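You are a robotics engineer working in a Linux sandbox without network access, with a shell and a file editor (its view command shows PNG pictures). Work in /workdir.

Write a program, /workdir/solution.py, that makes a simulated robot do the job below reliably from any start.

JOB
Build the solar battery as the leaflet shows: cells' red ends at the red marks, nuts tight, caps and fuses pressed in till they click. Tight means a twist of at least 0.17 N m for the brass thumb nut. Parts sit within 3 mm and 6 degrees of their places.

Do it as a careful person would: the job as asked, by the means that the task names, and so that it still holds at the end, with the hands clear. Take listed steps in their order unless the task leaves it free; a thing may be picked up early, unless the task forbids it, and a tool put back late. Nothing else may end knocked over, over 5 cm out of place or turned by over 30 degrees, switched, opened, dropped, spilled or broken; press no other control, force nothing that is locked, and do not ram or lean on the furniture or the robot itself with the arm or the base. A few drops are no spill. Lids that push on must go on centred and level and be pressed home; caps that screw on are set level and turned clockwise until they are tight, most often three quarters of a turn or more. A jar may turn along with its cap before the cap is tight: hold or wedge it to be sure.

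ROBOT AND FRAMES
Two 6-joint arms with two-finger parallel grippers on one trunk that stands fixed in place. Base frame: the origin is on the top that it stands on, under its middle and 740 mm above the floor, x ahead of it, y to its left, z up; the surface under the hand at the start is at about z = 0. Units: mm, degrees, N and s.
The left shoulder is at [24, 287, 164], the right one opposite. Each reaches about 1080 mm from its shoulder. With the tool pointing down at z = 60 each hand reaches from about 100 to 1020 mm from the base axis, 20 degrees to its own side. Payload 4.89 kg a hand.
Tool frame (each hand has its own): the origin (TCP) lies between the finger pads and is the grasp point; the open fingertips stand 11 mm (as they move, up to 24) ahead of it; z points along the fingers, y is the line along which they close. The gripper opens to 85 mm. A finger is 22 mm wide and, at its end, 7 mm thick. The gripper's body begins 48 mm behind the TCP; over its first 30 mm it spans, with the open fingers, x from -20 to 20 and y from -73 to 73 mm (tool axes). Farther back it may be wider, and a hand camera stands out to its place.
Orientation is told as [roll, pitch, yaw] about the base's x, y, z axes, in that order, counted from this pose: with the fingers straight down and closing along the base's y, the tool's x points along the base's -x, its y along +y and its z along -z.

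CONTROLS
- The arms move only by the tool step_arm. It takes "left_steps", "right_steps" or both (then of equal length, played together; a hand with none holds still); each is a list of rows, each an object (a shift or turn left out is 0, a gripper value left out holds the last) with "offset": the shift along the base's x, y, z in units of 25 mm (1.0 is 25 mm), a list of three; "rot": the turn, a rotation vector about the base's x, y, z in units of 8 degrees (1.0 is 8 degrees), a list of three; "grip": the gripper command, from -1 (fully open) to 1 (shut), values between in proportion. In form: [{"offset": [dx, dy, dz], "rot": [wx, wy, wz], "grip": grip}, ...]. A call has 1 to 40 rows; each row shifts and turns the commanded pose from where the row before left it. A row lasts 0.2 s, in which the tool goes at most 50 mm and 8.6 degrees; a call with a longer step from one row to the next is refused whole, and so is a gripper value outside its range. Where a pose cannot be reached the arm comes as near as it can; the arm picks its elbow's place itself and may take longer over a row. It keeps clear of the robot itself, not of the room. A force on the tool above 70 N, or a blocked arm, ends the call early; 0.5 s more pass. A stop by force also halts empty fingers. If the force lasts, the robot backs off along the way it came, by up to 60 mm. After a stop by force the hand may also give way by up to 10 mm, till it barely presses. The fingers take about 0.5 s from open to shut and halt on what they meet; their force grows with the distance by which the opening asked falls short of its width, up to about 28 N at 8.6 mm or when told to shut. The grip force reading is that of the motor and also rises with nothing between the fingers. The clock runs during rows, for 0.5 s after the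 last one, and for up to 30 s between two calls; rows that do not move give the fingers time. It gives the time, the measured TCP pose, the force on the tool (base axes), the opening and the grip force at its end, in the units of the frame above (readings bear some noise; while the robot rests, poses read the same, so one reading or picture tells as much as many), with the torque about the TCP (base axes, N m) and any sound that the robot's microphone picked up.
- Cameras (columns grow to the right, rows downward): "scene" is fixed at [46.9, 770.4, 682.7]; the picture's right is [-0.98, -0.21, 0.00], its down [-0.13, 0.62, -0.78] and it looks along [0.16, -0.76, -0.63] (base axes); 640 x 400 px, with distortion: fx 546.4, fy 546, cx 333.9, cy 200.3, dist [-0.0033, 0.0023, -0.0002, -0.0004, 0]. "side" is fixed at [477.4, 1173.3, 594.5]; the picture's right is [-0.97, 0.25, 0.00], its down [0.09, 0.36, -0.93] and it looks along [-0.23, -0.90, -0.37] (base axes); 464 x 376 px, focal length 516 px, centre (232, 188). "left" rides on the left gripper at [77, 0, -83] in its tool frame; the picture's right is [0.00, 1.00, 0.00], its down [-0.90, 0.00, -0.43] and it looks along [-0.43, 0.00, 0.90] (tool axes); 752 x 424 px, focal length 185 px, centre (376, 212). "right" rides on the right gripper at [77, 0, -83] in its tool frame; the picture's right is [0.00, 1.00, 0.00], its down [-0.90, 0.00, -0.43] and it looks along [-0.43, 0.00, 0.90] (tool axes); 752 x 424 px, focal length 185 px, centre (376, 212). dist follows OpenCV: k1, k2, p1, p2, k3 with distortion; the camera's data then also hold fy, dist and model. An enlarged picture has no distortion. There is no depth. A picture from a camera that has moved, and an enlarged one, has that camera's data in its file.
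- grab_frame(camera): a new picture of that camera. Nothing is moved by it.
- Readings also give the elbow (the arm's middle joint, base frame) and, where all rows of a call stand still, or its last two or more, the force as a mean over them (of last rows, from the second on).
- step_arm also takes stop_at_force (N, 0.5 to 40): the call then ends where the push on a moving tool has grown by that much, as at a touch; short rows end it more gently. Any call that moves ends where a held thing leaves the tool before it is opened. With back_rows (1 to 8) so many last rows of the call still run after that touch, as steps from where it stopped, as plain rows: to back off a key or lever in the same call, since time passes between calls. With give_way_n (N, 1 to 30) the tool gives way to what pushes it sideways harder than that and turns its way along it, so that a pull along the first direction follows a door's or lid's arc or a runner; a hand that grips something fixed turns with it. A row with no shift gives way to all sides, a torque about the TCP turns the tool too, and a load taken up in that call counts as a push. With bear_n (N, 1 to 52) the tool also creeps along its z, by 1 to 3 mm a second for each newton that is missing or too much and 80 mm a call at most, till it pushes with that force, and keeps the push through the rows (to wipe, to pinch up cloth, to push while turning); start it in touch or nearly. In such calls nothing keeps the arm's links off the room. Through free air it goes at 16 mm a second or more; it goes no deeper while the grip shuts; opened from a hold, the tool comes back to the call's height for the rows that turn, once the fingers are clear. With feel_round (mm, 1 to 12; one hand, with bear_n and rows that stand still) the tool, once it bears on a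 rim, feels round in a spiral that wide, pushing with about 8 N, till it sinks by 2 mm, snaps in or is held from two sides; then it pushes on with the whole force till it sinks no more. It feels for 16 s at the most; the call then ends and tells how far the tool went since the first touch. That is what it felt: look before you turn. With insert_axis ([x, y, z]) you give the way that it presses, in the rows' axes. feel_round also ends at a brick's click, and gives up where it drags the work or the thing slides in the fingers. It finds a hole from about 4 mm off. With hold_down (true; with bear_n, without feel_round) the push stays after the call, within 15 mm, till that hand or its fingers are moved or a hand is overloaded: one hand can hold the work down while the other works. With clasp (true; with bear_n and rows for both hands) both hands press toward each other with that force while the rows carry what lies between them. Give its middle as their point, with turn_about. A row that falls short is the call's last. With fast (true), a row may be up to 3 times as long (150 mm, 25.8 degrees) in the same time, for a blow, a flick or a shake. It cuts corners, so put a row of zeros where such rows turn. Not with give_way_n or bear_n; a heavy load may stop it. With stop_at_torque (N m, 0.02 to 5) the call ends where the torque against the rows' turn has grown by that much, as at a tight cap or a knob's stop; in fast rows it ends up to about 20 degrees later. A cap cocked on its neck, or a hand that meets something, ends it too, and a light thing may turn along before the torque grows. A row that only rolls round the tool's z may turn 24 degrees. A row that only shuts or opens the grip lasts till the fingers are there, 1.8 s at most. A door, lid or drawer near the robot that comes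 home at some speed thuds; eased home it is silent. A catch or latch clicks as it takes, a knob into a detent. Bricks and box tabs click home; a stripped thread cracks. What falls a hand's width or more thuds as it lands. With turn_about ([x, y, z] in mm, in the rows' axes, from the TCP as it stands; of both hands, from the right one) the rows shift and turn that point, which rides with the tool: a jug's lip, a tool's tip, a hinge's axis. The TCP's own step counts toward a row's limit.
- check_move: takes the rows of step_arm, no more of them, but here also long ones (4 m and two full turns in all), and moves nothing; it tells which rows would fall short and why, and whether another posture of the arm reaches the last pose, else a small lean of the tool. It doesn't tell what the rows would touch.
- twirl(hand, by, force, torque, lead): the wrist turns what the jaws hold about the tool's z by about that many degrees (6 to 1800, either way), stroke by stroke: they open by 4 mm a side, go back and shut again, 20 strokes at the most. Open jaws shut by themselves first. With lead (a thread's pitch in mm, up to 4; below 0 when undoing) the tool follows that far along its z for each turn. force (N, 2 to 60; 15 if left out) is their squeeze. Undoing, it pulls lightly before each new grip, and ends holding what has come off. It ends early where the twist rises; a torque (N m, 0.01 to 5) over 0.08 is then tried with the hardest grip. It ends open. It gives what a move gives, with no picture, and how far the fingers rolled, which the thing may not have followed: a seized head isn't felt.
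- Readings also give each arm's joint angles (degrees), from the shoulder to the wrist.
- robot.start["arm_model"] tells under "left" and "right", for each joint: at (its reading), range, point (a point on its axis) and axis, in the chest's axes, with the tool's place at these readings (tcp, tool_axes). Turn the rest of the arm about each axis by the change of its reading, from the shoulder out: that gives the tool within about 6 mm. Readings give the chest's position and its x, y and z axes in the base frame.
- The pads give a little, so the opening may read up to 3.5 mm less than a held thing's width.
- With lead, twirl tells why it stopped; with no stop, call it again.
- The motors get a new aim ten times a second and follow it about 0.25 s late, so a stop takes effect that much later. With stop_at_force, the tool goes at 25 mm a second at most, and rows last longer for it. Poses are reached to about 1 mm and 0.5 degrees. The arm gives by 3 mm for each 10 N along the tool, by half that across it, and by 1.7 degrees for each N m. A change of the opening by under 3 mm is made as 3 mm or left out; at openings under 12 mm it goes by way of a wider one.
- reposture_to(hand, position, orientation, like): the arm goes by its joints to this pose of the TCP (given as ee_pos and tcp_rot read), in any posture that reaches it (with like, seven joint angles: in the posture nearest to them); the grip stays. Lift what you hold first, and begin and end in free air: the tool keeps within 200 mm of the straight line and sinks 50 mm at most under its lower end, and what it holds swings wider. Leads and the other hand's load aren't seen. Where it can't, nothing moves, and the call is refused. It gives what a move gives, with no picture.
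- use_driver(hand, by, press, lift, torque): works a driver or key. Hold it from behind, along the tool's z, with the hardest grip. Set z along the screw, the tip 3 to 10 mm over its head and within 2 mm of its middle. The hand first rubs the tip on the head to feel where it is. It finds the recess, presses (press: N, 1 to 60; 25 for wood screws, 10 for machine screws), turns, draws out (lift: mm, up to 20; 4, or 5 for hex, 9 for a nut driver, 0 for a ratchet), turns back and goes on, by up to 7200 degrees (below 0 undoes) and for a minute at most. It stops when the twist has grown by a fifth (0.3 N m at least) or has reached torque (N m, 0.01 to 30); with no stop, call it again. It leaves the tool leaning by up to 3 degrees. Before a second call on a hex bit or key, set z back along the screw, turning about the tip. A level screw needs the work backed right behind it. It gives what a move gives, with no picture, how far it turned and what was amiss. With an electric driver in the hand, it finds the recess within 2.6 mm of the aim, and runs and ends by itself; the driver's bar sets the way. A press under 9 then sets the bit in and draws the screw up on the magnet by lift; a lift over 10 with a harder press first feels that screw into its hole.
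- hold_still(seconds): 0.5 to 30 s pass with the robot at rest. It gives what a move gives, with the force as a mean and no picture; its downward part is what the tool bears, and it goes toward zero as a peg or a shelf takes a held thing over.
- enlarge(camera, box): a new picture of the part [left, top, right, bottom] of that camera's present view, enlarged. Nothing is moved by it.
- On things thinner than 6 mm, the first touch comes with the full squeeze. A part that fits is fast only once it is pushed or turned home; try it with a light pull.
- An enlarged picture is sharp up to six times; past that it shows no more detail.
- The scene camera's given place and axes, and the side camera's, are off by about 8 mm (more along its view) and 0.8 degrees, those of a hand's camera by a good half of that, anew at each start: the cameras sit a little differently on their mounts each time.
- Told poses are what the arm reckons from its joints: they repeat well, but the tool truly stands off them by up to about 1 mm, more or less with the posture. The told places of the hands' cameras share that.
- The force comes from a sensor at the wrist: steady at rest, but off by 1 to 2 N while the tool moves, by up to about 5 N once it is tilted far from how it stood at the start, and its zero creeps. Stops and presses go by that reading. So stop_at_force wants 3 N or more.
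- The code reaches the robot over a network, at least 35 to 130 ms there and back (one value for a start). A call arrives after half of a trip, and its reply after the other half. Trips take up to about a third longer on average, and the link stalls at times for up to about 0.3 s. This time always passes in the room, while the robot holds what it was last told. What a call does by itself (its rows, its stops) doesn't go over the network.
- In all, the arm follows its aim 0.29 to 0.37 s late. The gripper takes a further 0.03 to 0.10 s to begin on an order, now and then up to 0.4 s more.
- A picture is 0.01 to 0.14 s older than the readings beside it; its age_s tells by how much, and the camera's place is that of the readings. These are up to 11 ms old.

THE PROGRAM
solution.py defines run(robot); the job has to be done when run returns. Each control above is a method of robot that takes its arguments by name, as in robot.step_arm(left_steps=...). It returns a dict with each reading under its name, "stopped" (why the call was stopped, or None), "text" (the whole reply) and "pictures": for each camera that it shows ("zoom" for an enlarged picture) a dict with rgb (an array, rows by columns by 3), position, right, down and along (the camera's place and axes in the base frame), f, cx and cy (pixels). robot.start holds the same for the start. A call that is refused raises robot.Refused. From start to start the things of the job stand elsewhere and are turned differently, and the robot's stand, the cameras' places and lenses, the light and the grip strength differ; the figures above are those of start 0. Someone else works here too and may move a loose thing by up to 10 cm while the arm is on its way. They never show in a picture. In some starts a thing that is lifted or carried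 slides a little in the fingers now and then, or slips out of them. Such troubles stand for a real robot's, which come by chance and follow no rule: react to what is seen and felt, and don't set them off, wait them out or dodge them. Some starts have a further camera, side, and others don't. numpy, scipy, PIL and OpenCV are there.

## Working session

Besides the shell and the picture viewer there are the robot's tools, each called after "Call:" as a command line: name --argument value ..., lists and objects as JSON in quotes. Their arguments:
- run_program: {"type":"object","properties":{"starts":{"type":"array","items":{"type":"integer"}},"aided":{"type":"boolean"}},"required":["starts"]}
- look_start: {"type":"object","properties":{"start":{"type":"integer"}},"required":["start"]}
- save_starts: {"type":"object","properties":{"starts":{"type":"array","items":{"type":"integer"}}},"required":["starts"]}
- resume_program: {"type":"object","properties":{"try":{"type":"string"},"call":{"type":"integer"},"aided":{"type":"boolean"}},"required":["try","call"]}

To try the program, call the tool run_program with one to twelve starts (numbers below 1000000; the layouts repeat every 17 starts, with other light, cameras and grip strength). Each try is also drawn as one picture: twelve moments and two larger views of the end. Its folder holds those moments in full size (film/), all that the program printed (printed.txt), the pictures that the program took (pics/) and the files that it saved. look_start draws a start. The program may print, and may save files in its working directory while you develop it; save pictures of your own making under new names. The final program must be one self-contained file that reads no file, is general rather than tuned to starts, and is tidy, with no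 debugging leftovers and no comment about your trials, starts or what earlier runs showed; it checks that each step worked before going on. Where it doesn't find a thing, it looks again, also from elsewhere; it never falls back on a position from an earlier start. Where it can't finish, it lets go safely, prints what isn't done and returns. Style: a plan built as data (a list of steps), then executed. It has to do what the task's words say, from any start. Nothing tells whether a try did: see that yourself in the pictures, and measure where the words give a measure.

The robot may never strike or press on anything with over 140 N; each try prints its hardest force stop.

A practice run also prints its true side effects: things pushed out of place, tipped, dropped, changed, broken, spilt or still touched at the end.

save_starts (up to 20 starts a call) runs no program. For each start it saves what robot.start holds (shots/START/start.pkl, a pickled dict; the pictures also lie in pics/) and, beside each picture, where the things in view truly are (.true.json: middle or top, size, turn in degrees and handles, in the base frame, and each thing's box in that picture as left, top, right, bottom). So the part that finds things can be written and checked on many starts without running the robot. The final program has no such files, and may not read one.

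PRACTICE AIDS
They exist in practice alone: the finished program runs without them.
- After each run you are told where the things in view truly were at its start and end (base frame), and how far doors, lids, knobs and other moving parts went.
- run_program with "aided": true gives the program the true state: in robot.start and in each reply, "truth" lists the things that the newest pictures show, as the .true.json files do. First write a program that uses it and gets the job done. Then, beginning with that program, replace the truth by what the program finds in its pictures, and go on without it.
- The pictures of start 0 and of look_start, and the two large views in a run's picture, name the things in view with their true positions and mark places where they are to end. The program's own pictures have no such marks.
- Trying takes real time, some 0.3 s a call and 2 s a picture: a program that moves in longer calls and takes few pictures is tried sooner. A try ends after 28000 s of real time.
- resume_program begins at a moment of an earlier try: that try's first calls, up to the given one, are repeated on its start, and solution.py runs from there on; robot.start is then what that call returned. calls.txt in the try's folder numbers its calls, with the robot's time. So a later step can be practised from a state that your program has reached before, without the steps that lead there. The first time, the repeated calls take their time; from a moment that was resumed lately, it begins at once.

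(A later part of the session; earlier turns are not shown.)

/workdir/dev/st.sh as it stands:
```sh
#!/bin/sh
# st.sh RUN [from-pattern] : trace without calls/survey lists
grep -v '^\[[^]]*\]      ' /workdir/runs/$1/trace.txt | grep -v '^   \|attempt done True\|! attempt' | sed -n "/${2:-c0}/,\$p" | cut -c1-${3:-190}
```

```bash
cd /workdir; dev/st.sh 023_start133 c0 220 | head -90
```

```text
[c0 v0] == first cell
[c60 v18] calibrate right True [0.3,-3.3,2.9,0.2,0.1,-0.1] base(390.1,89.6,50.7 t0 y-90 q0.00)
[c80 v24] calibrate left True [-6.3,-1.1,13.2,0.3,-0.2,-0.5] base(390.1,90.2,51.0 t0 y-90 q0.00)
[c80 v24] survey cpu37 base(390.1,90.2,51.0 t0 y-90 q0.00) back 536.00 3 
[c86 v26]   inspect cell(449.6,474.8,51.0 t0 y-90 q0.71) -> cell(450.2,475.1,51.4 t0 y-90 q0.75) cpu1.0
[c86 v26]   choose left cost 0.43   lean 0.02 0.08 open 50.00 to [390.1,142.2,9.3] cpu0.1
[c92 v27]   picked cell(450.2,475.4,51.4 t0 y-90 q0.86) w 34.00
[c96 v28]   line_up base [-0.1,0.5,-0.2,-0.,0.1,-0.] 0.82 inhand [0.6,0.,3.5,-0.,0.2,-0.1] 0.71 tool [390.5,142.6,95.3]
[c98 v28] == first cell
[c110 v32]   ! inspect the cell is not where it was
[c110 v32] == first cell
[c116 v34]   inspect cell(449.6,395.0,51.8 t0 y-90 q0.68) -> cell(450.2,395.2,50.7 t0 y-90 q0.74) cpu1.0
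[c116 v34]   choose left cost 0.44   lean 0.07 0.02 open 50.00 to [390.1,142.7,9.1] cpu0.1
[c122 v35]   picked cell(450.3,395.1,50.8 t0 y-90 q0.88) w 34.00
[c126 v36]   line_up base [-0.2,-0.1,-0.1,-0.,-0.,0.] 0.79 inhand [1.2,0.,4.3,-0.,0.5,-0.] 0.74 tool [390.,142.6,95.8]
[c133 v37]   ! line_up the cell has slid in the fingers
[c138 v37] == first cell
[c145 v39]   inspect cell(449.8,315.0,51.8 t0 y-90 q0.67) -> cell(449.9,315.2,51.6 t0 y-90 q0.71) cpu0.9
[c145 v39]   choose left cost 0.44   lean 0.20 0.01 open 50.00 to [389.9,142.5,9.3] cpu0.1
[c151 v40]   picked cell(449.8,315.2,51.3 t0 y-90 q0.88) w 34.00
[c155 v41]   line_up base [0.1,-0.,-0.1,0.,0.,0.1] 0.81 inhand [-0.1,-0.,-0.,-0.,-0.,0.] 0.73 tool [389.8,142.6,92.6]
[c162 v42]   ! line_up the cell has slid in the fingers
[c167 v42] == first cell
[c174 v44]   inspect cell(449.7,315.3,48.6 t1 y-90 q0.12) -> cell(447.1,315.4,51.4 t0 y-90 q0.72) cpu0.9
[c174 v44]   choose left cost 0.43   lean 0.01 0.02 open 50.00 to [389.9,142.3,9.3] cpu0.1
[c180 v45]   picked cell(447.1,315.3,51.2 t0 y-90 q0.88) w 34.00
[c184 v46]   line_up base [0.3,0.2,-0.2,0.,-0.,-0.] 0.81 inhand [-0.,-0.,-0.2,-0.,-0.1,-0.1] 0.74 tool [390.4,142.5,92.1]
[c191 v47]   ! line_up the cell has slid in the fingers
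[c196 v47] == first cell
[c203 v49]   inspect cell(450.3,395.4,47.5 t0 y-90 q0.11) -> cell(446.2,395.3,51.5 t0 y-90 q0.75) cpu1.1
[c203 v49]   choose left cost 0.43   lean 0.03 0.02 open 50.00 to [390.2,142.3,9.3] cpu0.1
[c209 v50]   picked cell(446.0,395.3,51.3 t0 y-90 q0.86) w 34.00
[c213 v51]   line_up base [-0.3,0.,-0.1,-0.,0.,0.1] 0.80 inhand [-0.2,-0.,-0.1,-0.1,0.,-0.1] 0.73 tool [389.9,142.4,92.]
[c220 v51] == first cell
[c227 v53]   inspect cell(445.9,395.2,48.1 t0 y-90 q0.73) -> cell(443.3,396.1,51.6 t0 y-91 q0.74) cpu1.1
[c227 v53]   choose left cost 0.44   lean 0.27 0.03 open 50.00 to [389.9,142.3,9.1] cpu0.1
[c233 v54]   picked cell(443.1,396.1,51.2 t1 y-91 q0.87) w 34.00
[c237 v55]   line_up base [0.2,-0.1,0.2,-0.,-0.,-0.] 0.81 inhand [-0.3,-0.,-0.,-0.,-0.1,-0.] 0.74 tool [390.3,142.2,93.7]
[c244 v56]   ! line_up the cell has slid in the fingers
[c249 v56] == first cell
[c256 v58]   inspect cell(443.7,396.7,48.2 t1 y-91 q0.13) -> cell(440.3,397.5,51.1 t0 y-90 q0.73) cpu1.1
[c256 v58]   choose left cost 0.45   lean 0.18 0.02 open 50.00 to [390.1,142.3,9.3] cpu0.1
[c262 v59]   picked cell(440.5,397.5,51.1 t0 y-90 q0.88) w 34.00
[c266 v60]   line_up base [-0.1,-0.2,-0.2,-0.,0.,0.1] 0.81 inhand [0.1,-0.,-0.3,-0.,-0.1,-0.] 0.74 tool [390.2,142.2,91.3]
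[c273 v61]   ! line_up the cell has slid in the fingers
[c278 v61] == first cell
[c285 v63]   inspect cell(440.8,397.3,48.1 t0 y-90 q0.13) -> cell(436.9,397.4,51.5 t0 y-90 q0.74) cpu1.1
[c285 v63]   choose left cost 0.45   lean 0.19 0.02 open 50.00 to [390.2,142.3,9.2] cpu0.1
[c291 v64]   picked cell(436.8,397.3,51.2 t1 y-90 q0.88) w 34.00
[c295 v65]   line_up base [-0.1,0.1,-0.1,-0.,-0.,0.1] 0.81 inhand [0.,-0.,-0.1,-0.1,-0.1,-0.] 0.75 tool [390.3,142.6,92.]
[c302 v66]   ! line_up the cell has slid in the fingers
[c307 v66] == first cell
[c314 v68]   inspect cell(436.9,397.3,47.6 t1 y-90 q0.11) -> cell(433.3,396.3,51.6 t0 y-90 q0.74) cpu1.0
[c314 v68]   choose left cost 1.37   lean 0.38 0.02 open 50.00 to [390.1,142.2,9.2] cpu0.1
[c320 v69]   picked cell(433.2,396.4,51.3 t1 y-90 q0.88) w 34.00
[c324 v70]   line_up base [0.,0.4,0.,0.,0.,0.2] 0.82 inhand [-0.1,-0.,-0.,-0.,-0.1,0.1] 0.73 tool [390.3,142.7,92.5]
[c331 v71]   ! line_up the cell has slid in the fingers
[c339 v71] real 675 cpu 52 MB 158 robot 551.50
```

```bash
cd /workdir; sed -n '/^\[c86 /,/^\[c139 /p' runs/023_start133/trace.txt | cut -c1-260 | head -70; sed -n '/^\[c213 /,/^\[c221 /p' runs/023_start133/trace.txt | cut -c1-260
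```

```text
[c86 v26]   inspect cell(449.6,474.8,51.0 t0 y-90 q0.71) -> cell(450.2,475.1,51.4 t0 y-90 q0.75) cpu1.0
[c86 v26]   choose left cost 0.43   lean 0.02 0.08 open 50.00 to [390.1,142.2,9.3] cpu0.1
[c88 v26]      l step_ 12  [450.5,475.3,147.1] [0.,-0.1,0.1] F [0.1,-0.3,0.1] w 50.40
[c89 v26]      l step_ 3 {'stop_at_force': 8} [450.5,475.7,132.9] [-0.1,-0.1,-0.4] F [-0.4,-0.5,0.5] w 50.40
[c91 v27]      l step_ 9 {'stop_at_force': 6} [450.3,475.2,88.8] [-0.1,-0.1,-0.4] F [0.,0.,0.] w 50.40
[c92 v27]      l step_ 1  [450.2,475.2,88.9] [0.,-0.1,0.] F [-0.8,-0.1,0.1] w 34.00
[c92 v27]   picked cell(450.2,475.4,51.4 t0 y-90 q0.86) w 34.00
[c93 v27]      l step_ 6  [449.9,475.,206.1] [0.,-0.1,0.] F [-0.2,-0.2,-6.] w 34.00
[c95 v27]      l step_ 14  [389.9,141.7,205.9] [0.,-0.1,0.] F [-0.3,-0.5,-4.4] w 34.00
[c96 v28]   line_up base [-0.1,0.5,-0.2,-0.,0.1,-0.] 0.82 inhand [0.6,0.,3.5,-0.,0.2,-0.1] 0.71 tool [390.5,142.6,95.3]
[c97 v28]      l step_ 10  [391.,142.3,155.2] [0.,-0.1,0.] F [0.,-0.7,0.3] w 0.00 heard: thud stopped in row 7 (left hand): the held thing left the tool; the commanded pose is now the measured one
[c97 v28]   ! attempt what was held has slipped out
[c98 v28]      l step_ 1  [391.,142.2,155.] [0.,-0.1,0.] F [0.3,-0.9,0.5] w 38.90
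[c98 v28] == first cell
[c100 v28]      l step_ 12  [348.9,230.2,170.8] [-0.2,0.,90.1] F [0.1,-0.5,0.6] w 85.10
[c103 v29]      l step_ 12  [431.3,136.1,170.6] [0.3,0.,90.] F [-0.4,0.3,0.4] w 85.10
[c106 v30]      l step_ 12  [338.1,234.7,225.7] [0.2,0.1,90.] F [-0.4,-0.9,0.1] w 85.10
[c109 v31]      l step_ 12  [443.4,113.7,225.9] [0.3,0.,90.] F [-0.4,-0.1,0.1] w 85.10
[c110 v32]   ! inspect the cell is not where it was
[c110 v32]   ! attempt the cell is not where it was
[c110 v32] == first cell
[c112 v32]      l step_ 12  [537.3,435.6,170.9] [-0.2,0.1,0.] F [0.3,-0.2,0.8] w 85.10
[c115 v33]      l step_ 12  [444.3,354.8,170.6] [-0.1,0.2,0.] F [0.,-0.6,0.] w 85.10
[c116 v34]   inspect cell(449.6,395.0,51.8 t0 y-90 q0.68) -> cell(450.2,395.2,50.7 t0 y-90 q0.74) cpu1.0
[c116 v34]   choose left cost 0.44   lean 0.07 0.02 open 50.00 to [390.1,142.7,9.1] cpu0.1
[c118 v34]      l step_ 12  [450.2,395.5,146.8] [0.,-0.2,0.] F [-1.,-0.3,-0.1] w 50.40
[c119 v34]      l step_ 4 {'stop_at_force': 8} [450.1,395.4,131.9] [0.,-0.2,0.] F [0.2,0.1,0.3] w 50.40
[c121 v35]      l step_ 9 {'stop_at_force': 6} [450.4,395.4,88.1] [0.,-0.2,0.] F [-0.2,-0.4,0.3] w 50.40
[c122 v35]      l step_ 1  [450.1,395.4,88.2] [0.1,-0.3,0.] F [-0.5,-1.1,1.9] w 34.00
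[c122 v35]   picked cell(450.3,395.1,50.8 t0 y-90 q0.88) w 34.00
[c123 v35]      l step_ 6  [449.5,395.2,205.6] [0.1,-0.2,0.] F [0.2,-0.1,-5.8] w 34.00
[c125 v35]      l step_ 12  [389.7,142.3,205.3] [0.1,-0.2,0.] F [0.2,0.1,-4.9] w 34.00
[c126 v36]   line_up base [-0.2,-0.1,-0.1,-0.,-0.,0.] 0.79 inhand [1.2,0.,4.3,-0.,0.5,-0.] 0.74 tool [390.,142.6,95.8]
[c127 v36]      l step_ 10  [393.2,142.,146.5] [-0.2,-1.4,0.] F [-3.,1.,43.4] w 34.00
[c128 v36]      l step_ 35 {'stop_at_force': 8} [392.2,142.2,145.5] [-0.2,-1.5,0.] F [1.6,-0.4,-1.7] w 34.00 stopped in row 4 (left hand): FORCE; the commanded pose now lies on the row's line, as far along as the tool got
[c129 v36]      l step_ 1  [390.8,142.8,149.] [0.,-0.8,0.] F [-0.9,-0.9,-4.6] w 34.00
[c130 v36]      l step_ 4  [390.8,143.2,210.6] [0.,-0.8,0.] F [-0.1,0.,-6.4] w 34.00
[c132 v36]      l step_ 12  [390.3,142.9,210.5] [0.,-0.8,0.] F [0.4,-0.4,-6.] w 34.00
[c133 v37]   ! line_up the cell has slid in the fingers
[c133 v37]   ! attempt the cell has slid in the fingers
[c135 v37]      l step_ 12  [450.6,395.3,210.6] [0.,-0.8,0.] F [0.1,-0.5,-5.7] w 34.00
[c136 v37]      l step_ 22 {'stop_at_force': 8} [450.8,395.4,105.1] [0.,-0.8,0.] F [0.6,-0.1,-4.9] w 34.00
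[c137 v37]      l step_ 11 {'stop_at_force': 4} [450.4,395.4,89.1] [0.,-0.8,0.] F [-0.3,-0.9,-4.4] w 34.00
[c138 v37]      l step_ 1  [450.4,395.4,89.2] [0.,-0.8,0.] F [-0.2,-0.8,0.1] w 38.90
[c138 v37] == first cell
[c139 v37]      l step_ 3  [450.1,395.1,147.7] [0.,-0.8,0.] F [-0.4,-0.7,-0.1] w 38.90
[c213 v51]   line_up base [-0.3,0.,-0.1,-0.,0.,0.1] 0.80 inhand [-0.2,-0.,-0.1,-0.1,0.,-0.1] 0.73 tool [389.9,142.4,92.]
[c214 v51]      l step_ 11  [393.6,141.6,161.3] [-0.1,-0.9,-0.1] F [-0.6,-0.8,-0.1] w 34.00 stops so far: 1, the hardest at 70 N stopped in row 11 (left hand): the force on the tool passed its limit at 70 N (the readings are from after the stop); the commanded
[c214 v51]   ! attempt the left hand was stopped on its way
[c215 v51]      l step_ 3  [393.4,141.4,206.7] [-0.1,-0.8,-0.1] F [-0.7,-0.2,-5.5] w 34.00 stops so far: 1, the hardest at 70 N
[c217 v51]      l step_ 12  [446.4,395.4,206.5] [0.,0.1,-0.1] F [-1.1,-0.4,-5.5] w 34.00 stops so far: 1, the hardest at 70 N
[c218 v51]      l step_ 22 {'stop_at_force': 8} [446.5,395.3,101.] [0.,0.1,-0.1] F [-0.7,-1.1,-4.7] w 34.00 stops so far: 1, the hardest at 70 N
[c219 v51]      l step_ 11 {'stop_at_force': 4} [446.1,395.3,85.8] [0.,0.1,-0.1] F [-0.2,-1.1,-4.3] w 34.00 stops so far: 1, the hardest at 70 N
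[c220 v51]      l step_ 1  [446.1,395.3,85.8] [0.,0.1,-0.1] F [0.,-0.4,0.7] w 39.60 stops so far: 1, the hardest at 70 N
[c220 v51] == first cell
[c221 v51]      l step_ 4  [446.1,395.1,147.] [0.,0.1,-0.1] F [-0.8,-1.2,-0.5] w 39.60 stops so far: 1, the hardest at 70 N
```

```bash
cd /workdir; cat dev/src/20_arm.py dev/src/50_bench.py
```

```text
# ---------------------------------------------------------------- arms

LINK_BALLS = ((3, 72), (3, 70), (8, 70), (2, 62), (7, 52), (3, 55), (2, 55), (3, 50))
HAND_BALLS = np.array([(0, 0, -90, 50), (0, 0, 0, 25), (0, 50, -50, 30), (0, -50, -50, 30), (80, 0, -96, 30)])
BALL_RADII = np.r_[[radius for count, radius in LINK_BALLS for _ in range(count)], HAND_BALLS[:, 3]]
TRUNK, LIMB, OUTER, WRIST, HAND = slice(0, 14), slice(8, None), slice(18, None), slice(22, 31), slice(27, None)


def gaps(balls, others, mine=slice(None), theirs=slice(None)):
    """The least distance between two sets of an arm's balls, for each pose."""
    mine_at, theirs_at = balls[..., mine, :], others[..., theirs, :]
    apart = np.sqrt(abs(np.sum(mine_at ** 2, -1)[..., None] + np.sum(theirs_at ** 2, -1)[..., None, :]
                        - 2 * mine_at @ np.swapaxes(theirs_at, -1, -2)))
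    return (apart - BALL_RADII[mine, None] - BALL_RADII[theirs]).min((-1, -2))


class Arm:
    """One arm: its kinematics in the elbow-up posture, its readings and its moves."""

    def __init__(self, robot, name):
        self.robot, self.name = robot, name
        self.side = 1 if name == "left" else -1
        model, chest = robot.start["arm_model"][name], np.array(robot.start["chest position"])
        joints, across = np.array(model["point"]) + chest, np.array(model["axis"][1])
        flat = joints - np.outer((joints - joints[0]) @ across, across)
        self.root = joints[0]
        self.shoulder_offset = abs((joints[1] - joints[0]) @ across)
        self.wrist_offset = abs((joints[6] - joints[0]) @ across)
        self.upper_arm, self.forearm = norm(flat[3] - flat[1]), norm(flat[4] - flat[3])
        self.wrist_link = abs((joints[6] - joints[5]) @ model["axis"][5])
        self.tool_length = abs((model["tcp"] + chest - joints[5]) @ model["axis"][6])
        self.reply, self.clicked, self.calibrated = robot.start, False, False
        self.table_colour, self.shunned, self.most_swing = None, [], 160
        self.aim, self.landings = self.pose, 1
        self.mount = inverse(self.pose) @ camera_frame(robot.start["pictures"][name])
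        self.focal = robot.start["pictures"][name]["f"]
        self.picture_size = np.array(robot.start["pictures"][name]["rgb"].shape[1::-1])

    def reading(self, key):
        return self.reply[f"{self.name}_{key}"]

    @property
    def pose(self):
        rotation = Rotation.from_euler("xyz", self.reading("tcp_rot"), degrees=True).as_matrix()
        return pose(self.reading("ee_pos"), rotation) @ TOOL_DOWN

    @property
    def width(self):
        return self.reading("gripper_width")

    def is_at(self, tool):
        return norm(step_between(self.aim, tool)) < 5

    def posture(self, tools):
        """For tool poses (n, 4, 4): the angles (swing, pitch, lean, roll), the links' corners and what is in reach."""
        along = tools[:, :3, 2]
        wrist = tools[:, :3, 3] - self.tool_length * along
        out = wrist - self.root
        radius = norm(out[:, :2])
        swing = np.arctan2(out[:, 1], out[:, 0]) + self.side * np.arcsin(np.minimum(self.wrist_offset / radius, 1))
        ahead = np.c_[np.cos(swing), np.sin(swing), 0 * swing]
        across = np.cross(Z, ahead)
        link = unit(np.cross(along, across))
        pitch = np.arctan2(link[:, 2], np.sum(link * ahead, 1))
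        lean = np.arcsin(np.clip(np.sum(along * across, 1), -1, 1))
        back = -tools[:, :3, 0]
        roll = np.arctan2(np.sum(back * np.cross(link, along), 1), np.sum(back * link, 1))
        knuckle = wrist - self.wrist_link * link
        reach, rise = np.sum((knuckle - self.root) * ahead, 1), knuckle[:, 2] - self.root[2]
        span = np.hypot(reach, rise)
        spread = (self.upper_arm ** 2 + span ** 2 - self.forearm ** 2) / (2 * self.upper_arm * span)
        slope = np.arctan2(rise, reach) + np.arccos(np.clip(spread, -1, 1))
        elbow = self.root + self.upper_arm * (np.cos(slope)[:, None] * ahead + np.sin(slope)[:, None] * Z)
        offset = -self.side * across
        corners = np.stack([self.root * [1, 1, 0] + 0 * wrist, self.root + 0 * wrist,
                            self.root + self.shoulder_offset * offset, elbow + self.shoulder_offset * offset, elbow,
                            knuckle - self.wrist_offset * offset, knuckle, wrist,
                            wrist + (self.tool_length - 110) * along], 1)
        angles = np.degrees(np.c_[swing, pitch, lean, roll])
        in_reach = ((radius > self.wrist_offset + 25) & (span > 155) & (span < self.upper_arm + self.forearm - 12)
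                    & (abs(angles) < [160, 80, 70, 166]).all(1) & (self.side * angles[:, 0] < self.most_swing))
        return angles, corners, in_reach

    def balls(self, tools):
        """The middles of balls that fill the arm and the hand at each tool pose; their radii are BALL_RADII."""
        corners = self.posture(tools)[1]
        links = [corners[:, link] + share * (corners[:, link + 1] - corners[:, link])
                 for link, (count, _) in enumerate(LINK_BALLS) for share in np.arange(1, count + 1) / count]
        hand = HAND_BALLS[:, :3] @ np.swapaxes(tools[:, :3, :3], 1, 2) + tools[:, None, :3, 3]
        return np.concatenate([np.stack(links, 1), hand], 1)

    def path(self, start, end, count=12):
        """Tool poses from start to end that swing round the arm's axis and keep the wrist within its range."""
        angles = self.posture(np.array([start, end]))[0]
        places = [apply(turn(Z, -swing), tool[:3, 3] - self.root) for tool, swing in zip((start, end), angles[:, 0])]
        tools = []
        for share in np.linspace(0, 1, count + 1)[1:]:
            swing, pitch, lean, roll = angles[0] + share * (angles[1] - angles[0])
            place = places[0] + share * (places[1] - places[0])
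            tools.append(shift(*self.root) @ turn(Z, swing) @ shift(*place)
                         @ turn(Y, -pitch) @ turn(X, lean) @ turn(Z, roll) @ TOOL_DOWN)
        return tools

    def rows(self, tools, pace, twist):
        rows, last = [], self.aim
        for tool in tools:
            step = step_between(last, tool)
            count = max(1, int(np.ceil(max(norm(step[:3]) / pace, norm(step[3:]) / twist))))
            rows += [{"offset": list(step[:3] / count / 25), "rot": list(step[3:] / count / 8)} for _ in range(count)]
            last = tool
        return rows

    def call(self, control, **arguments):
        try:
            self.reply = getattr(self.robot, control)(**arguments)
        except self.robot.Refused as refusal:
            raise Trouble(str(refusal)) from refusal
        self.clicked |= any(sound in str(self.reply.get("heard")) for sound in ("snap", "click"))

    def step(self, rows, **options):
        self.call("step_arm", **{f"{self.name}_steps": rows}, **options)

    def reaches(self, tools):
        """Asks the robot whether the arm can go through the poses."""
        return "fall short" not in self.robot.check_move(**{f"{self.name}_steps": self.rows(tools, 4000, 360)})["text"]

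    def follow(self, tools, pace=45, opening=None, **options):
        """Moves through the poses, pace mm to a row; tells whether the last one was reached without a stop."""
        rows = self.rows(tools, pace, 8.2)
        if opening is not None:
            rows[0]["grip"] = grip_command(opening)
        for first in range(0, len(rows), 40):
            self.step(rows[first:first + 40], **options)
            if self.reply["stopped"] or "out of reach" in self.reply["text"]:
                self.aim, self.landings = self.pose, 1
                if "left the tool" in self.reply["text"]:
                    raise Trouble("what was held has slipped out")
                return False
        miss = step_between(tools[-1], self.pose)
        self.landings = self.landings + 1 if norm(miss[:3]) < 1.5 else 1
        self.aim = moved(tools[-1], miss / min(self.landings, 4))
        return True

    def move(self, tools, **options):
        if not self.follow(tools, **options):
            raise Trouble(f"the {self.name} hand was stopped on its way")

    def lower(self, tool, force, pace=3):
        """Goes gently to a pose; tells whether it met something before."""
        return not self.follow([tool], pace, stop_at_force=force)

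    def bear(self, force, seconds, **options):
        """Pushes straight down with that force."""
        self.step([{}] * round(5 * seconds), bear_n=force, insert_axis=[0, 0, -1], **options)
        self.aim, self.landings = shift(z=-0.45 * max(self.reading("ft_force")[2], 0)) @ self.pose, 0

    def twirl(self, torque, lead):
        """Turns what is between the jaws clockwise for a while; tells whether that torque was reached."""
        self.call("twirl", hand=self.name, by=1080, force=25, torque=torque, lead=lead)
        self.aim, self.landings = self.pose, 0
        if self.reply["stopped"] and "torque" not in self.reply["stopped"]:
            raise Trouble(self.reply["stopped"])
        return bool(self.reply["stopped"])

    def grip(self, opening):
        self.step([{"grip": grip_command(opening)}])

    def viewpoint(self, target, height, yaw, ahead, aside, tilt=0):
        """The tool pose from which the camera, that high above the target, has it at these bearings."""
        tool = turn(Z, yaw) @ turn(Y, tilt) @ TOOL_DOWN
        ray = apply(tool, (-np.tan(np.radians(ahead)), np.tan(np.radians(aside)), 1))
        return shift(*target + ray * height / ray[2] - apply(tool, self.mount[:3, 3])) @ tool

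    def picture(self, points, margin=12):
        """A picture enlarged so far that it just shows the points."""
        local = apply(inverse(self.pose @ self.mount), points)
        pixels = self.picture_size / 2 + self.focal * local[:, :2] / np.maximum(local[:, 2:], 10)
        low, high = np.clip([pixels.min(0), pixels.max(0)], 0, self.picture_size)
        needed = high - low + 2 * margin * self.focal / np.median(local[:, 2])
        half = self.picture_size / 2 * np.clip(max(needed / self.picture_size), 1 / 6, 0.99)
        middle = np.clip((low + high) / 2, half, self.picture_size - half)
        reply = self.robot.enlarge(camera=self.name, box=[round(each) for each in np.r_[middle - half, middle + half]])
        return View(self, reply["pictures"]["zoom"])


def grip_command(opening):
    return float(np.clip(1 - 2 * opening / 85, -1, 1))

# ---------------------------------------------------------------- knowing where things are

class Bench:
    """The arms and all that is known of the table; moves the cameras about to keep that knowledge fresh."""
    SURVEYS = ((0, 0), (120, 15), (-120, -15), (60, 30))
    BEARINGS = (((-5, -12), (22, 12)), ((25, -15), (42, 15)))

    def __init__(self, robot):
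        self.arms = [Arm(robot, "left"), Arm(robot, "right")]
        self.room = Room(robot, self.arms)
        self.span = (self.arms[1].pose[1, 3] - 100, min(self.arms[0].pose[1, 3] + 300, 680))
        self.base, self.table, self.surveys = None, None, 0
        self.loose, self.mounted = [], {}

    @property
    def assembly(self):
        return [self.base, *self.mounted.values()] if self.base else []

    def parts(self, *without):
        return [thing for thing in self.assembly + self.loose if thing not in without]

    def surroundings(self, *without):
        return Surroundings(self.room, self.parts(*without) + (self.table.fixtures if self.table else []))

    def travel(self, arm, tool, load=None, opening=None, parking=False):
        """Takes the hand up, and then over everything to the pose or to the clear height above it."""
        around = self.surroundings(load)
        points = None if load is None else apply(inverse(arm.pose), load.corners)
        risen, above = around.lifted(np.array([arm.aim, tool]), points)
        way = around.lifted(self.room.way(arm, risen, above), points)
        if risen[2, 3] > arm.aim[2, 3] + 1:
            arm.move([risen], pace=20)
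        if not parking:
            self.make_way(arm, [*way, tool])
        if not arm.reaches([*way, tool]):
            arm.shunned.append((tool, np.inf))
            raise Trouble(f"the {arm.name} hand can't get there")
        arm.move(list(way), opening=opening, pace=30 if load else 45)

    def make_way(self, arm, tools):
        """Has the other arm stand aside for these poses of the arm."""
        other, stand = self.room.other(arm), self.room.stand_for(arm, tools)
        if not other.is_at(stand):
            self.travel(other, stand, parking=True)

    def sweep(self):
        """Pictures of the whole table; each sweep takes them from other places than the one before."""
        offset, yaw = self.SURVEYS[self.surveys % len(self.SURVEYS)]
        self.surveys += 1
        count = int(np.ceil((self.span[1] - self.span[0]) / 250)) + 1
        stations = np.clip(np.linspace(*self.span, count) + offset, *self.span)
        views = []
        for arm in self.arms:
            mine = sorted((y for y in stations if (y - np.median(stations)) * arm.side > -10), key=lambda y: -arm.side * y)
            shots = [(shift(x, y, 335) @ turn(Z, yaw) @ turn(Y, tilt) @ TOOL_DOWN, edges)
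                     for y in mine for x, tilt, edges in ((340, 10, (20, 310)), (440, 0, (270, 590)))]
            taken = []
            for tool, edges in shots:
                if np.isfinite(self.room.strain(arm, tool[None])[0]):
                    self.travel(arm, tool, opening=85)
                    taken.append(arm.picture([(x, tool[1, 3] + y, 0) for x in edges for y in (-215, 215)], 0))
            if arm.table_colour is None:
                arm.table_colour = table_colour([view.rgb for view in taken])
            views += taken
        return views

    def survey(self):
        """Finds the base and all loose parts afresh."""
        views = self.sweep()
        self.find_base(views)
        self.table = self.table or Table(views)
        for arm in self.arms[::-1]:
            if not arm.calibrated:
                self.calibrate(arm)
        self.loose = identify(FAMILIES, views, self.assembly, self.on_table)

    def on_table(self, point):
        return 40 < point[0] < self.table.back - 3 and abs(point[1] - self.base.centre[1]) < 620

    def find_base(self, views):
        """Finds the base, with what is mounted on it, wherever it stands in the views."""
        solids = [dataclasses.replace(solid, colour="any", centre=apply(step.seat, solid.centre))
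                  for step in self.mounted for solid in step.part.solids]
        built = Part("battery", BASE.solids + solids, BASE.spots) if solids else BASE
        groups = [[view for view in views if view.arm is arm] for arm in self.arms] + [[view] for view in views]
        found = [thing for group in groups for thing in search(built, group, [], lambda point: True, (-6, 4))]
        if not found:
            raise Trouble("the base is not to be seen")
        self.base = self.base or Thing(BASE, np.eye(4))
        self.place_base(max(found, key=standing).pose)
        self.room.mind(self.assembly)

    def place_base(self, frame):
        """Takes the base, with what is mounted on it, to stand level on the table where a fit has put its top."""
        level = shift(*apply(frame, 84 * Z)[:2]) @ turn(Z, np.degrees(np.arctan2(frame[1, 0], frame[0, 0])))
        change = level @ inverse(self.base.pose)
        for thing in self.assembly:
            thing.pose = change @ thing.pose

    def calibrate(self, arm):
        """Looks at the base from six sides to learn how the camera sits on the hand."""
        around, plates = self.surroundings(), self.base.centre * [1, 1, 0] + 84 * Z
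        tools = around.lifted(np.array([arm.viewpoint(plates, height, yaw, 8, aside) for yaw in range(0, 360, 30)
                                        for height in (150, 270) for aside in (-25, 0, 25)]))
        tools = tools[self.room.strain(arm, tools) < 0.6]
        traits = np.c_[tools[:, :3, 3] / 100, 1.5 * tools[:, :2, 0]]
        chosen = [0]
        while len(chosen) < min(6, len(tools)):
            chosen.append(norm(traits[:, None] - traits[chosen]).min(1).argmax())
        if len(chosen) > 1:
            views = []
            for tool in sorted(tools[chosen], key=lambda each: arm.posture(each[None])[0][0, 3]):
                self.travel(arm, tool)
                views.append(arm.picture(self.base.corners, 5))
            arm.calibrated = calibrate(arm, views, self.base)
            if not arm.calibrated and self.surveys < 3:
                raise Trouble("the base has been moved")

    def look(self, thing, margin, handy=None, like=None):
        """Two pictures of the thing from places that see it unhindered.

        handy: the arm that had best take them. like: a tool pose to stay near to.
        """
        around, others = self.surroundings(), self.parts(thing)
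        height = max(240 - thing.centre[2], 150, 1.7 * thing.part.radius, 1.9 * margin)
        options = []
        for arm, bearings in itertools.product(self.arms, self.BEARINGS):
            extra = 3 * (handy not in (arm, None)) + bearings[0][0] / 15
            if any(option[0] < extra + 1.5 for option in options):
                continue
            for yaw, tilt in itertools.product(range(0, 360, 30), (0, 20, -20)):
                tools = around.lifted(np.array([arm.viewpoint(thing.centre, height, yaw, *each, tilt) for each in bearings]))
                cost = self.room.strain(arm, tools).sum() + abs(tilt) / 30 + (tools[:, 2, 3].mean() - thing.centre[2]) / 100
                if np.isfinite(cost):
                    rolls = arm.posture(np.array([tools[1], arm.aim if like is None else like]))[0][:, 3]
                    cost += np.ptp(rolls) / 200 + 4 * sum(hidden(inner_points(thing), arm, tool, others) for tool in tools)
                    options.append((cost + extra, arm, tools))
        if not options:
            raise Trouble(f"no camera gets near the {thing.part.name}")
        _, arm, tools = min(options, key=lambda option: option[0])
        views = []
        for tool in tools:
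            self.travel(arm, tool, opening=85)
            views.append(arm.picture(thing.corners, margin))
        return views

    def inspect(self, thing, handy=None, like=None):
        """Looks closely at where a loose thing was seen, and round about if it has gone; gives it as it lies now."""
        families = [family for family in FAMILIES if thing.part in family]
        levels = sorted({3, max(3, round(thing.corners[:, 2].min() / 15) * 15)})
        for margin in (18, 130, 18):
            views = self.look(thing, margin, handy, like)
            self.loose = [other for other in self.loose if other is not thing]
            reach, centre = thing.part.radius + margin, thing.centre
            found = identify(families, views, self.parts(), lambda point: norm((point - centre)[:2]) < reach, levels, 12)
            unmoved = Thing(thing.part, thing.pose)
            fit([unmoved], views, self.parts(), (3, 3, 3, 4, 4, 4), (4, 2.5, 1.5, 1))
            if all(standing(unmoved) > standing(each) for each in found if overlap(each, unmoved)):
                found = [each for each in found if not overlap(each, unmoved)] + [unmoved]
            found = [each for each in found if each.support > SURE + 2 / each.part.radius
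                     and not any(overlap(each, other) for other in self.loose)]
            self.loose += found
            alike = [each for each in found if each.part is thing.part]
            if alike:
                thing = max(alike, key=standing)
                if margin < 100:
                    return thing
            elif margin > 100:
                break
        raise Trouble(f"the {thing.part.name} is not where it was")

    def follow_base(self, views, *others):
        """Fits the base and what is mounted on it to the views."""
        others = self.loose + [thing for thing in others if thing not in self.loose]
        before = self.base.pose
        self.place_base(before)
        found = fit(self.assembly, views, others, (3, 3, 0.4, 0.1, 0.1, 2))
        if not found:
            self.place_base(before)
        return found

    def seat(self, step):
        """The step's seat, on the studs as they really stand."""
        seat = self.base.pose @ step.seat
        studs = [(apply(self.base.pose @ other.seat, stud), apply(thing.pose, stud))
                 for other, thing in self.mounted.items() if other.part is CELL for stud in ((0, 33, 85), (0, -33, 85))]
        studs += [(apply(self.base.pose, post),) * 2 for post in ((104, 33, 94), (-104, -33, 94))]
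        studs = np.array([each for each in studs if norm((each[0] - seat[:3, 3])[:2]) < 30])
        if not len(studs):
            return seat
        drawn, real = studs[:, 0] * [1, 1, 0], studs[:, 1] * [1, 1, 0]
        twist = np.degrees(np.cross(unit(drawn[0] - drawn[-1]), unit(real[0] - real[-1])))
        return moved(seat, np.r_[np.mean(real - drawn, 0), twist])
```

```bash
cd /workdir; dev/st.sh 023_start131 '== yellow' 220 | head -30; grep -n 'yellow' runs/023_start131/trace.txt | head -5 | cut -c1-200; awk '/== yellow/{n++} n==1' runs/023_start131/trace.txt | cut -c1-220 | head -30
```

```text
[c624 v127] == yellow fuse
[c630 v129]   inspect yellow fuse(501.9,-205.1,5.6 t90 y-20 q0.68) -> yellow fuse(501.9,-205.4,4.0 t78 y-21 q0.67) cpu3.0
[c630 v129]   choose right cost 6.80 staged rough lean 15.00 15.00 open 52.00 to [194.7,-140.8,5.1] cpu2.4
[c637 v130]   ! pick the jaws didn't get hold of the yellow fuse
[c637 v130] == yellow fuse
[c644 v132]   inspect yellow fuse(502.2,-205.8,4.2 t78 y-20 q0.74) -> yellow fuse(522.7,-199.3,5.0 t90 y-9 q0.70) cpu1.8
[c644 v132]   ! choose the yellow fuse can't be reached
[c644 v132] == yellow fuse
[c650 v134]   inspect yellow fuse(522.7,-199.3,5.0 t90 y-9 q0.50) -> yellow fuse(522.7,-199.2,6.3 t85 y-8 q0.72) cpu3.5
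[c650 v134]   ! choose the yellow fuse can't be reached
[c650 v134] == yellow fuse
[c656 v136]   inspect yellow fuse(522.7,-199.2,6.3 t85 y-8 q0.52) -> yellow fuse(523.1,-199.3,5.1 t90 y-9 q0.72) cpu1.7
[c656 v136]   ! choose the yellow fuse can't be reached
[c656 v136] == yellow fuse
[c662 v138]   inspect yellow fuse(523.1,-199.3,5.1 t90 y-9 q0.52) -> yellow fuse(522.9,-199.4,6.5 t84 y-8 q0.71) cpu2.6
[c662 v138]   ! choose the yellow fuse can't be reached
[c662 v138] == yellow fuse
[c668 v140]   inspect yellow fuse(522.9,-199.4,6.5 t84 y-8 q0.51) -> yellow fuse(522.9,-199.3,5.4 t90 y-9 q0.70) cpu3.6
[c668 v140]   ! choose the yellow fuse can't be reached
[c668 v140] == yellow fuse
[c674 v142]   inspect yellow fuse(522.9,-199.3,5.4 t90 y-9 q0.50) -> yellow fuse(523.0,-199.3,5.4 t90 y-9 q0.71) cpu3.5
[c674 v142]   ! choose the yellow fuse can't be reached
[c674 v142] == yellow fuse
[c680 v144]   inspect yellow fuse(523.0,-199.3,5.4 t90 y-9 q0.51) -> yellow fuse(523.0,-199.4,5.9 t85 y-9 q0.71) cpu3.6
[c680 v144]   ! choose the yellow fuse can't be reached
[c680 v144] == yellow fuse
[c686 v146]   inspect yellow fuse(523.0,-199.4,5.9 t85 y-9 q0.51) -> yellow fuse(523.1,-199.3,5.3 t90 y-9 q0.71) cpu2.8
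[c686 v146]   ! choose the yellow fuse can't be reached
[c686 v146] == yellow fuse
[c692 v148]   inspect yellow fuse(523.1,-199.3,5.3 t90 y-9 q0.51) -> yellow fuse(523.0,-199.4,5.8 t84 y-8 q0.71) cpu2.0
41:   yellow fuse(501.9,-205.1,5.6 t90 y-20 q0.68)
492:[c624 v127] == yellow fuse
495:[c630 v129]   inspect yellow fuse(501.9,-205.1,5.6 t90 y-20 q0.68) -> yellow fuse(501.9,-205.4,4.0 t78 y-21 q0.67) cpu3.0
502:[c637 v130]   ! pick the jaws didn't get hold of the yellow fuse
503:[c637 v130]   ! attempt the jaws didn't get hold of the yellow fuse
[c624 v127] == yellow fuse
[c626 v127]      r step_ 12  [504.7,-96.6,155.3] [0.1,-0.4,60.2] F [-0.9,0.8,0.1] w 85.20
[c629 v128]      r step_ 12  [533.2,-246.2,154.5] [0.1,-0.5,60.2] F [-0.7,1.5,0.3] w 85.20
[c630 v129]   inspect yellow fuse(501.9,-205.1,5.6 t90 y-20 q0.68) -> yellow fuse(501.9,-205.4,4.0 t78 y-21 q0.67) cpu3.0
[c630 v129]   choose right cost 6.80 staged rough lean 15.00 15.00 open 52.00 to [194.7,-140.8,5.1] cpu2.4
[c632 v129]      r step_ 24  [500.4,-213.2,157.4] [0.,14.9,-89.9] F [-1.4,1.1,0.3] w 52.40
[c633 v129]      r step_ 22 {'stop_at_force': 8} [500.6,-213.1,49.5] [0.1,14.9,-90.] F [-1.6,1.3,0.3] w 52.40
[c635 v130]      r step_ 4 {'stop_at_force': 6} [500.5,-214.3,30.7] [0.5,15.6,-89.3] F [-1.3,1.4,1.3] w 52.40
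[c636 v130]      r step_ 1  [500.6,-214.3,32.7] [0.6,15.6,-89.3] F [-2.3,0.5,6.8] w 0.00
[c637 v130]      r step_ 1  [500.6,-214.5,32.4] [0.5,15.6,-89.3] F [-0.8,0.4,1.3] w 52.00
[c637 v130]   ! pick the jaws didn't get hold of the yellow fuse
[c637 v130]   ! attempt the jaws didn't get hold of the yellow fuse
```

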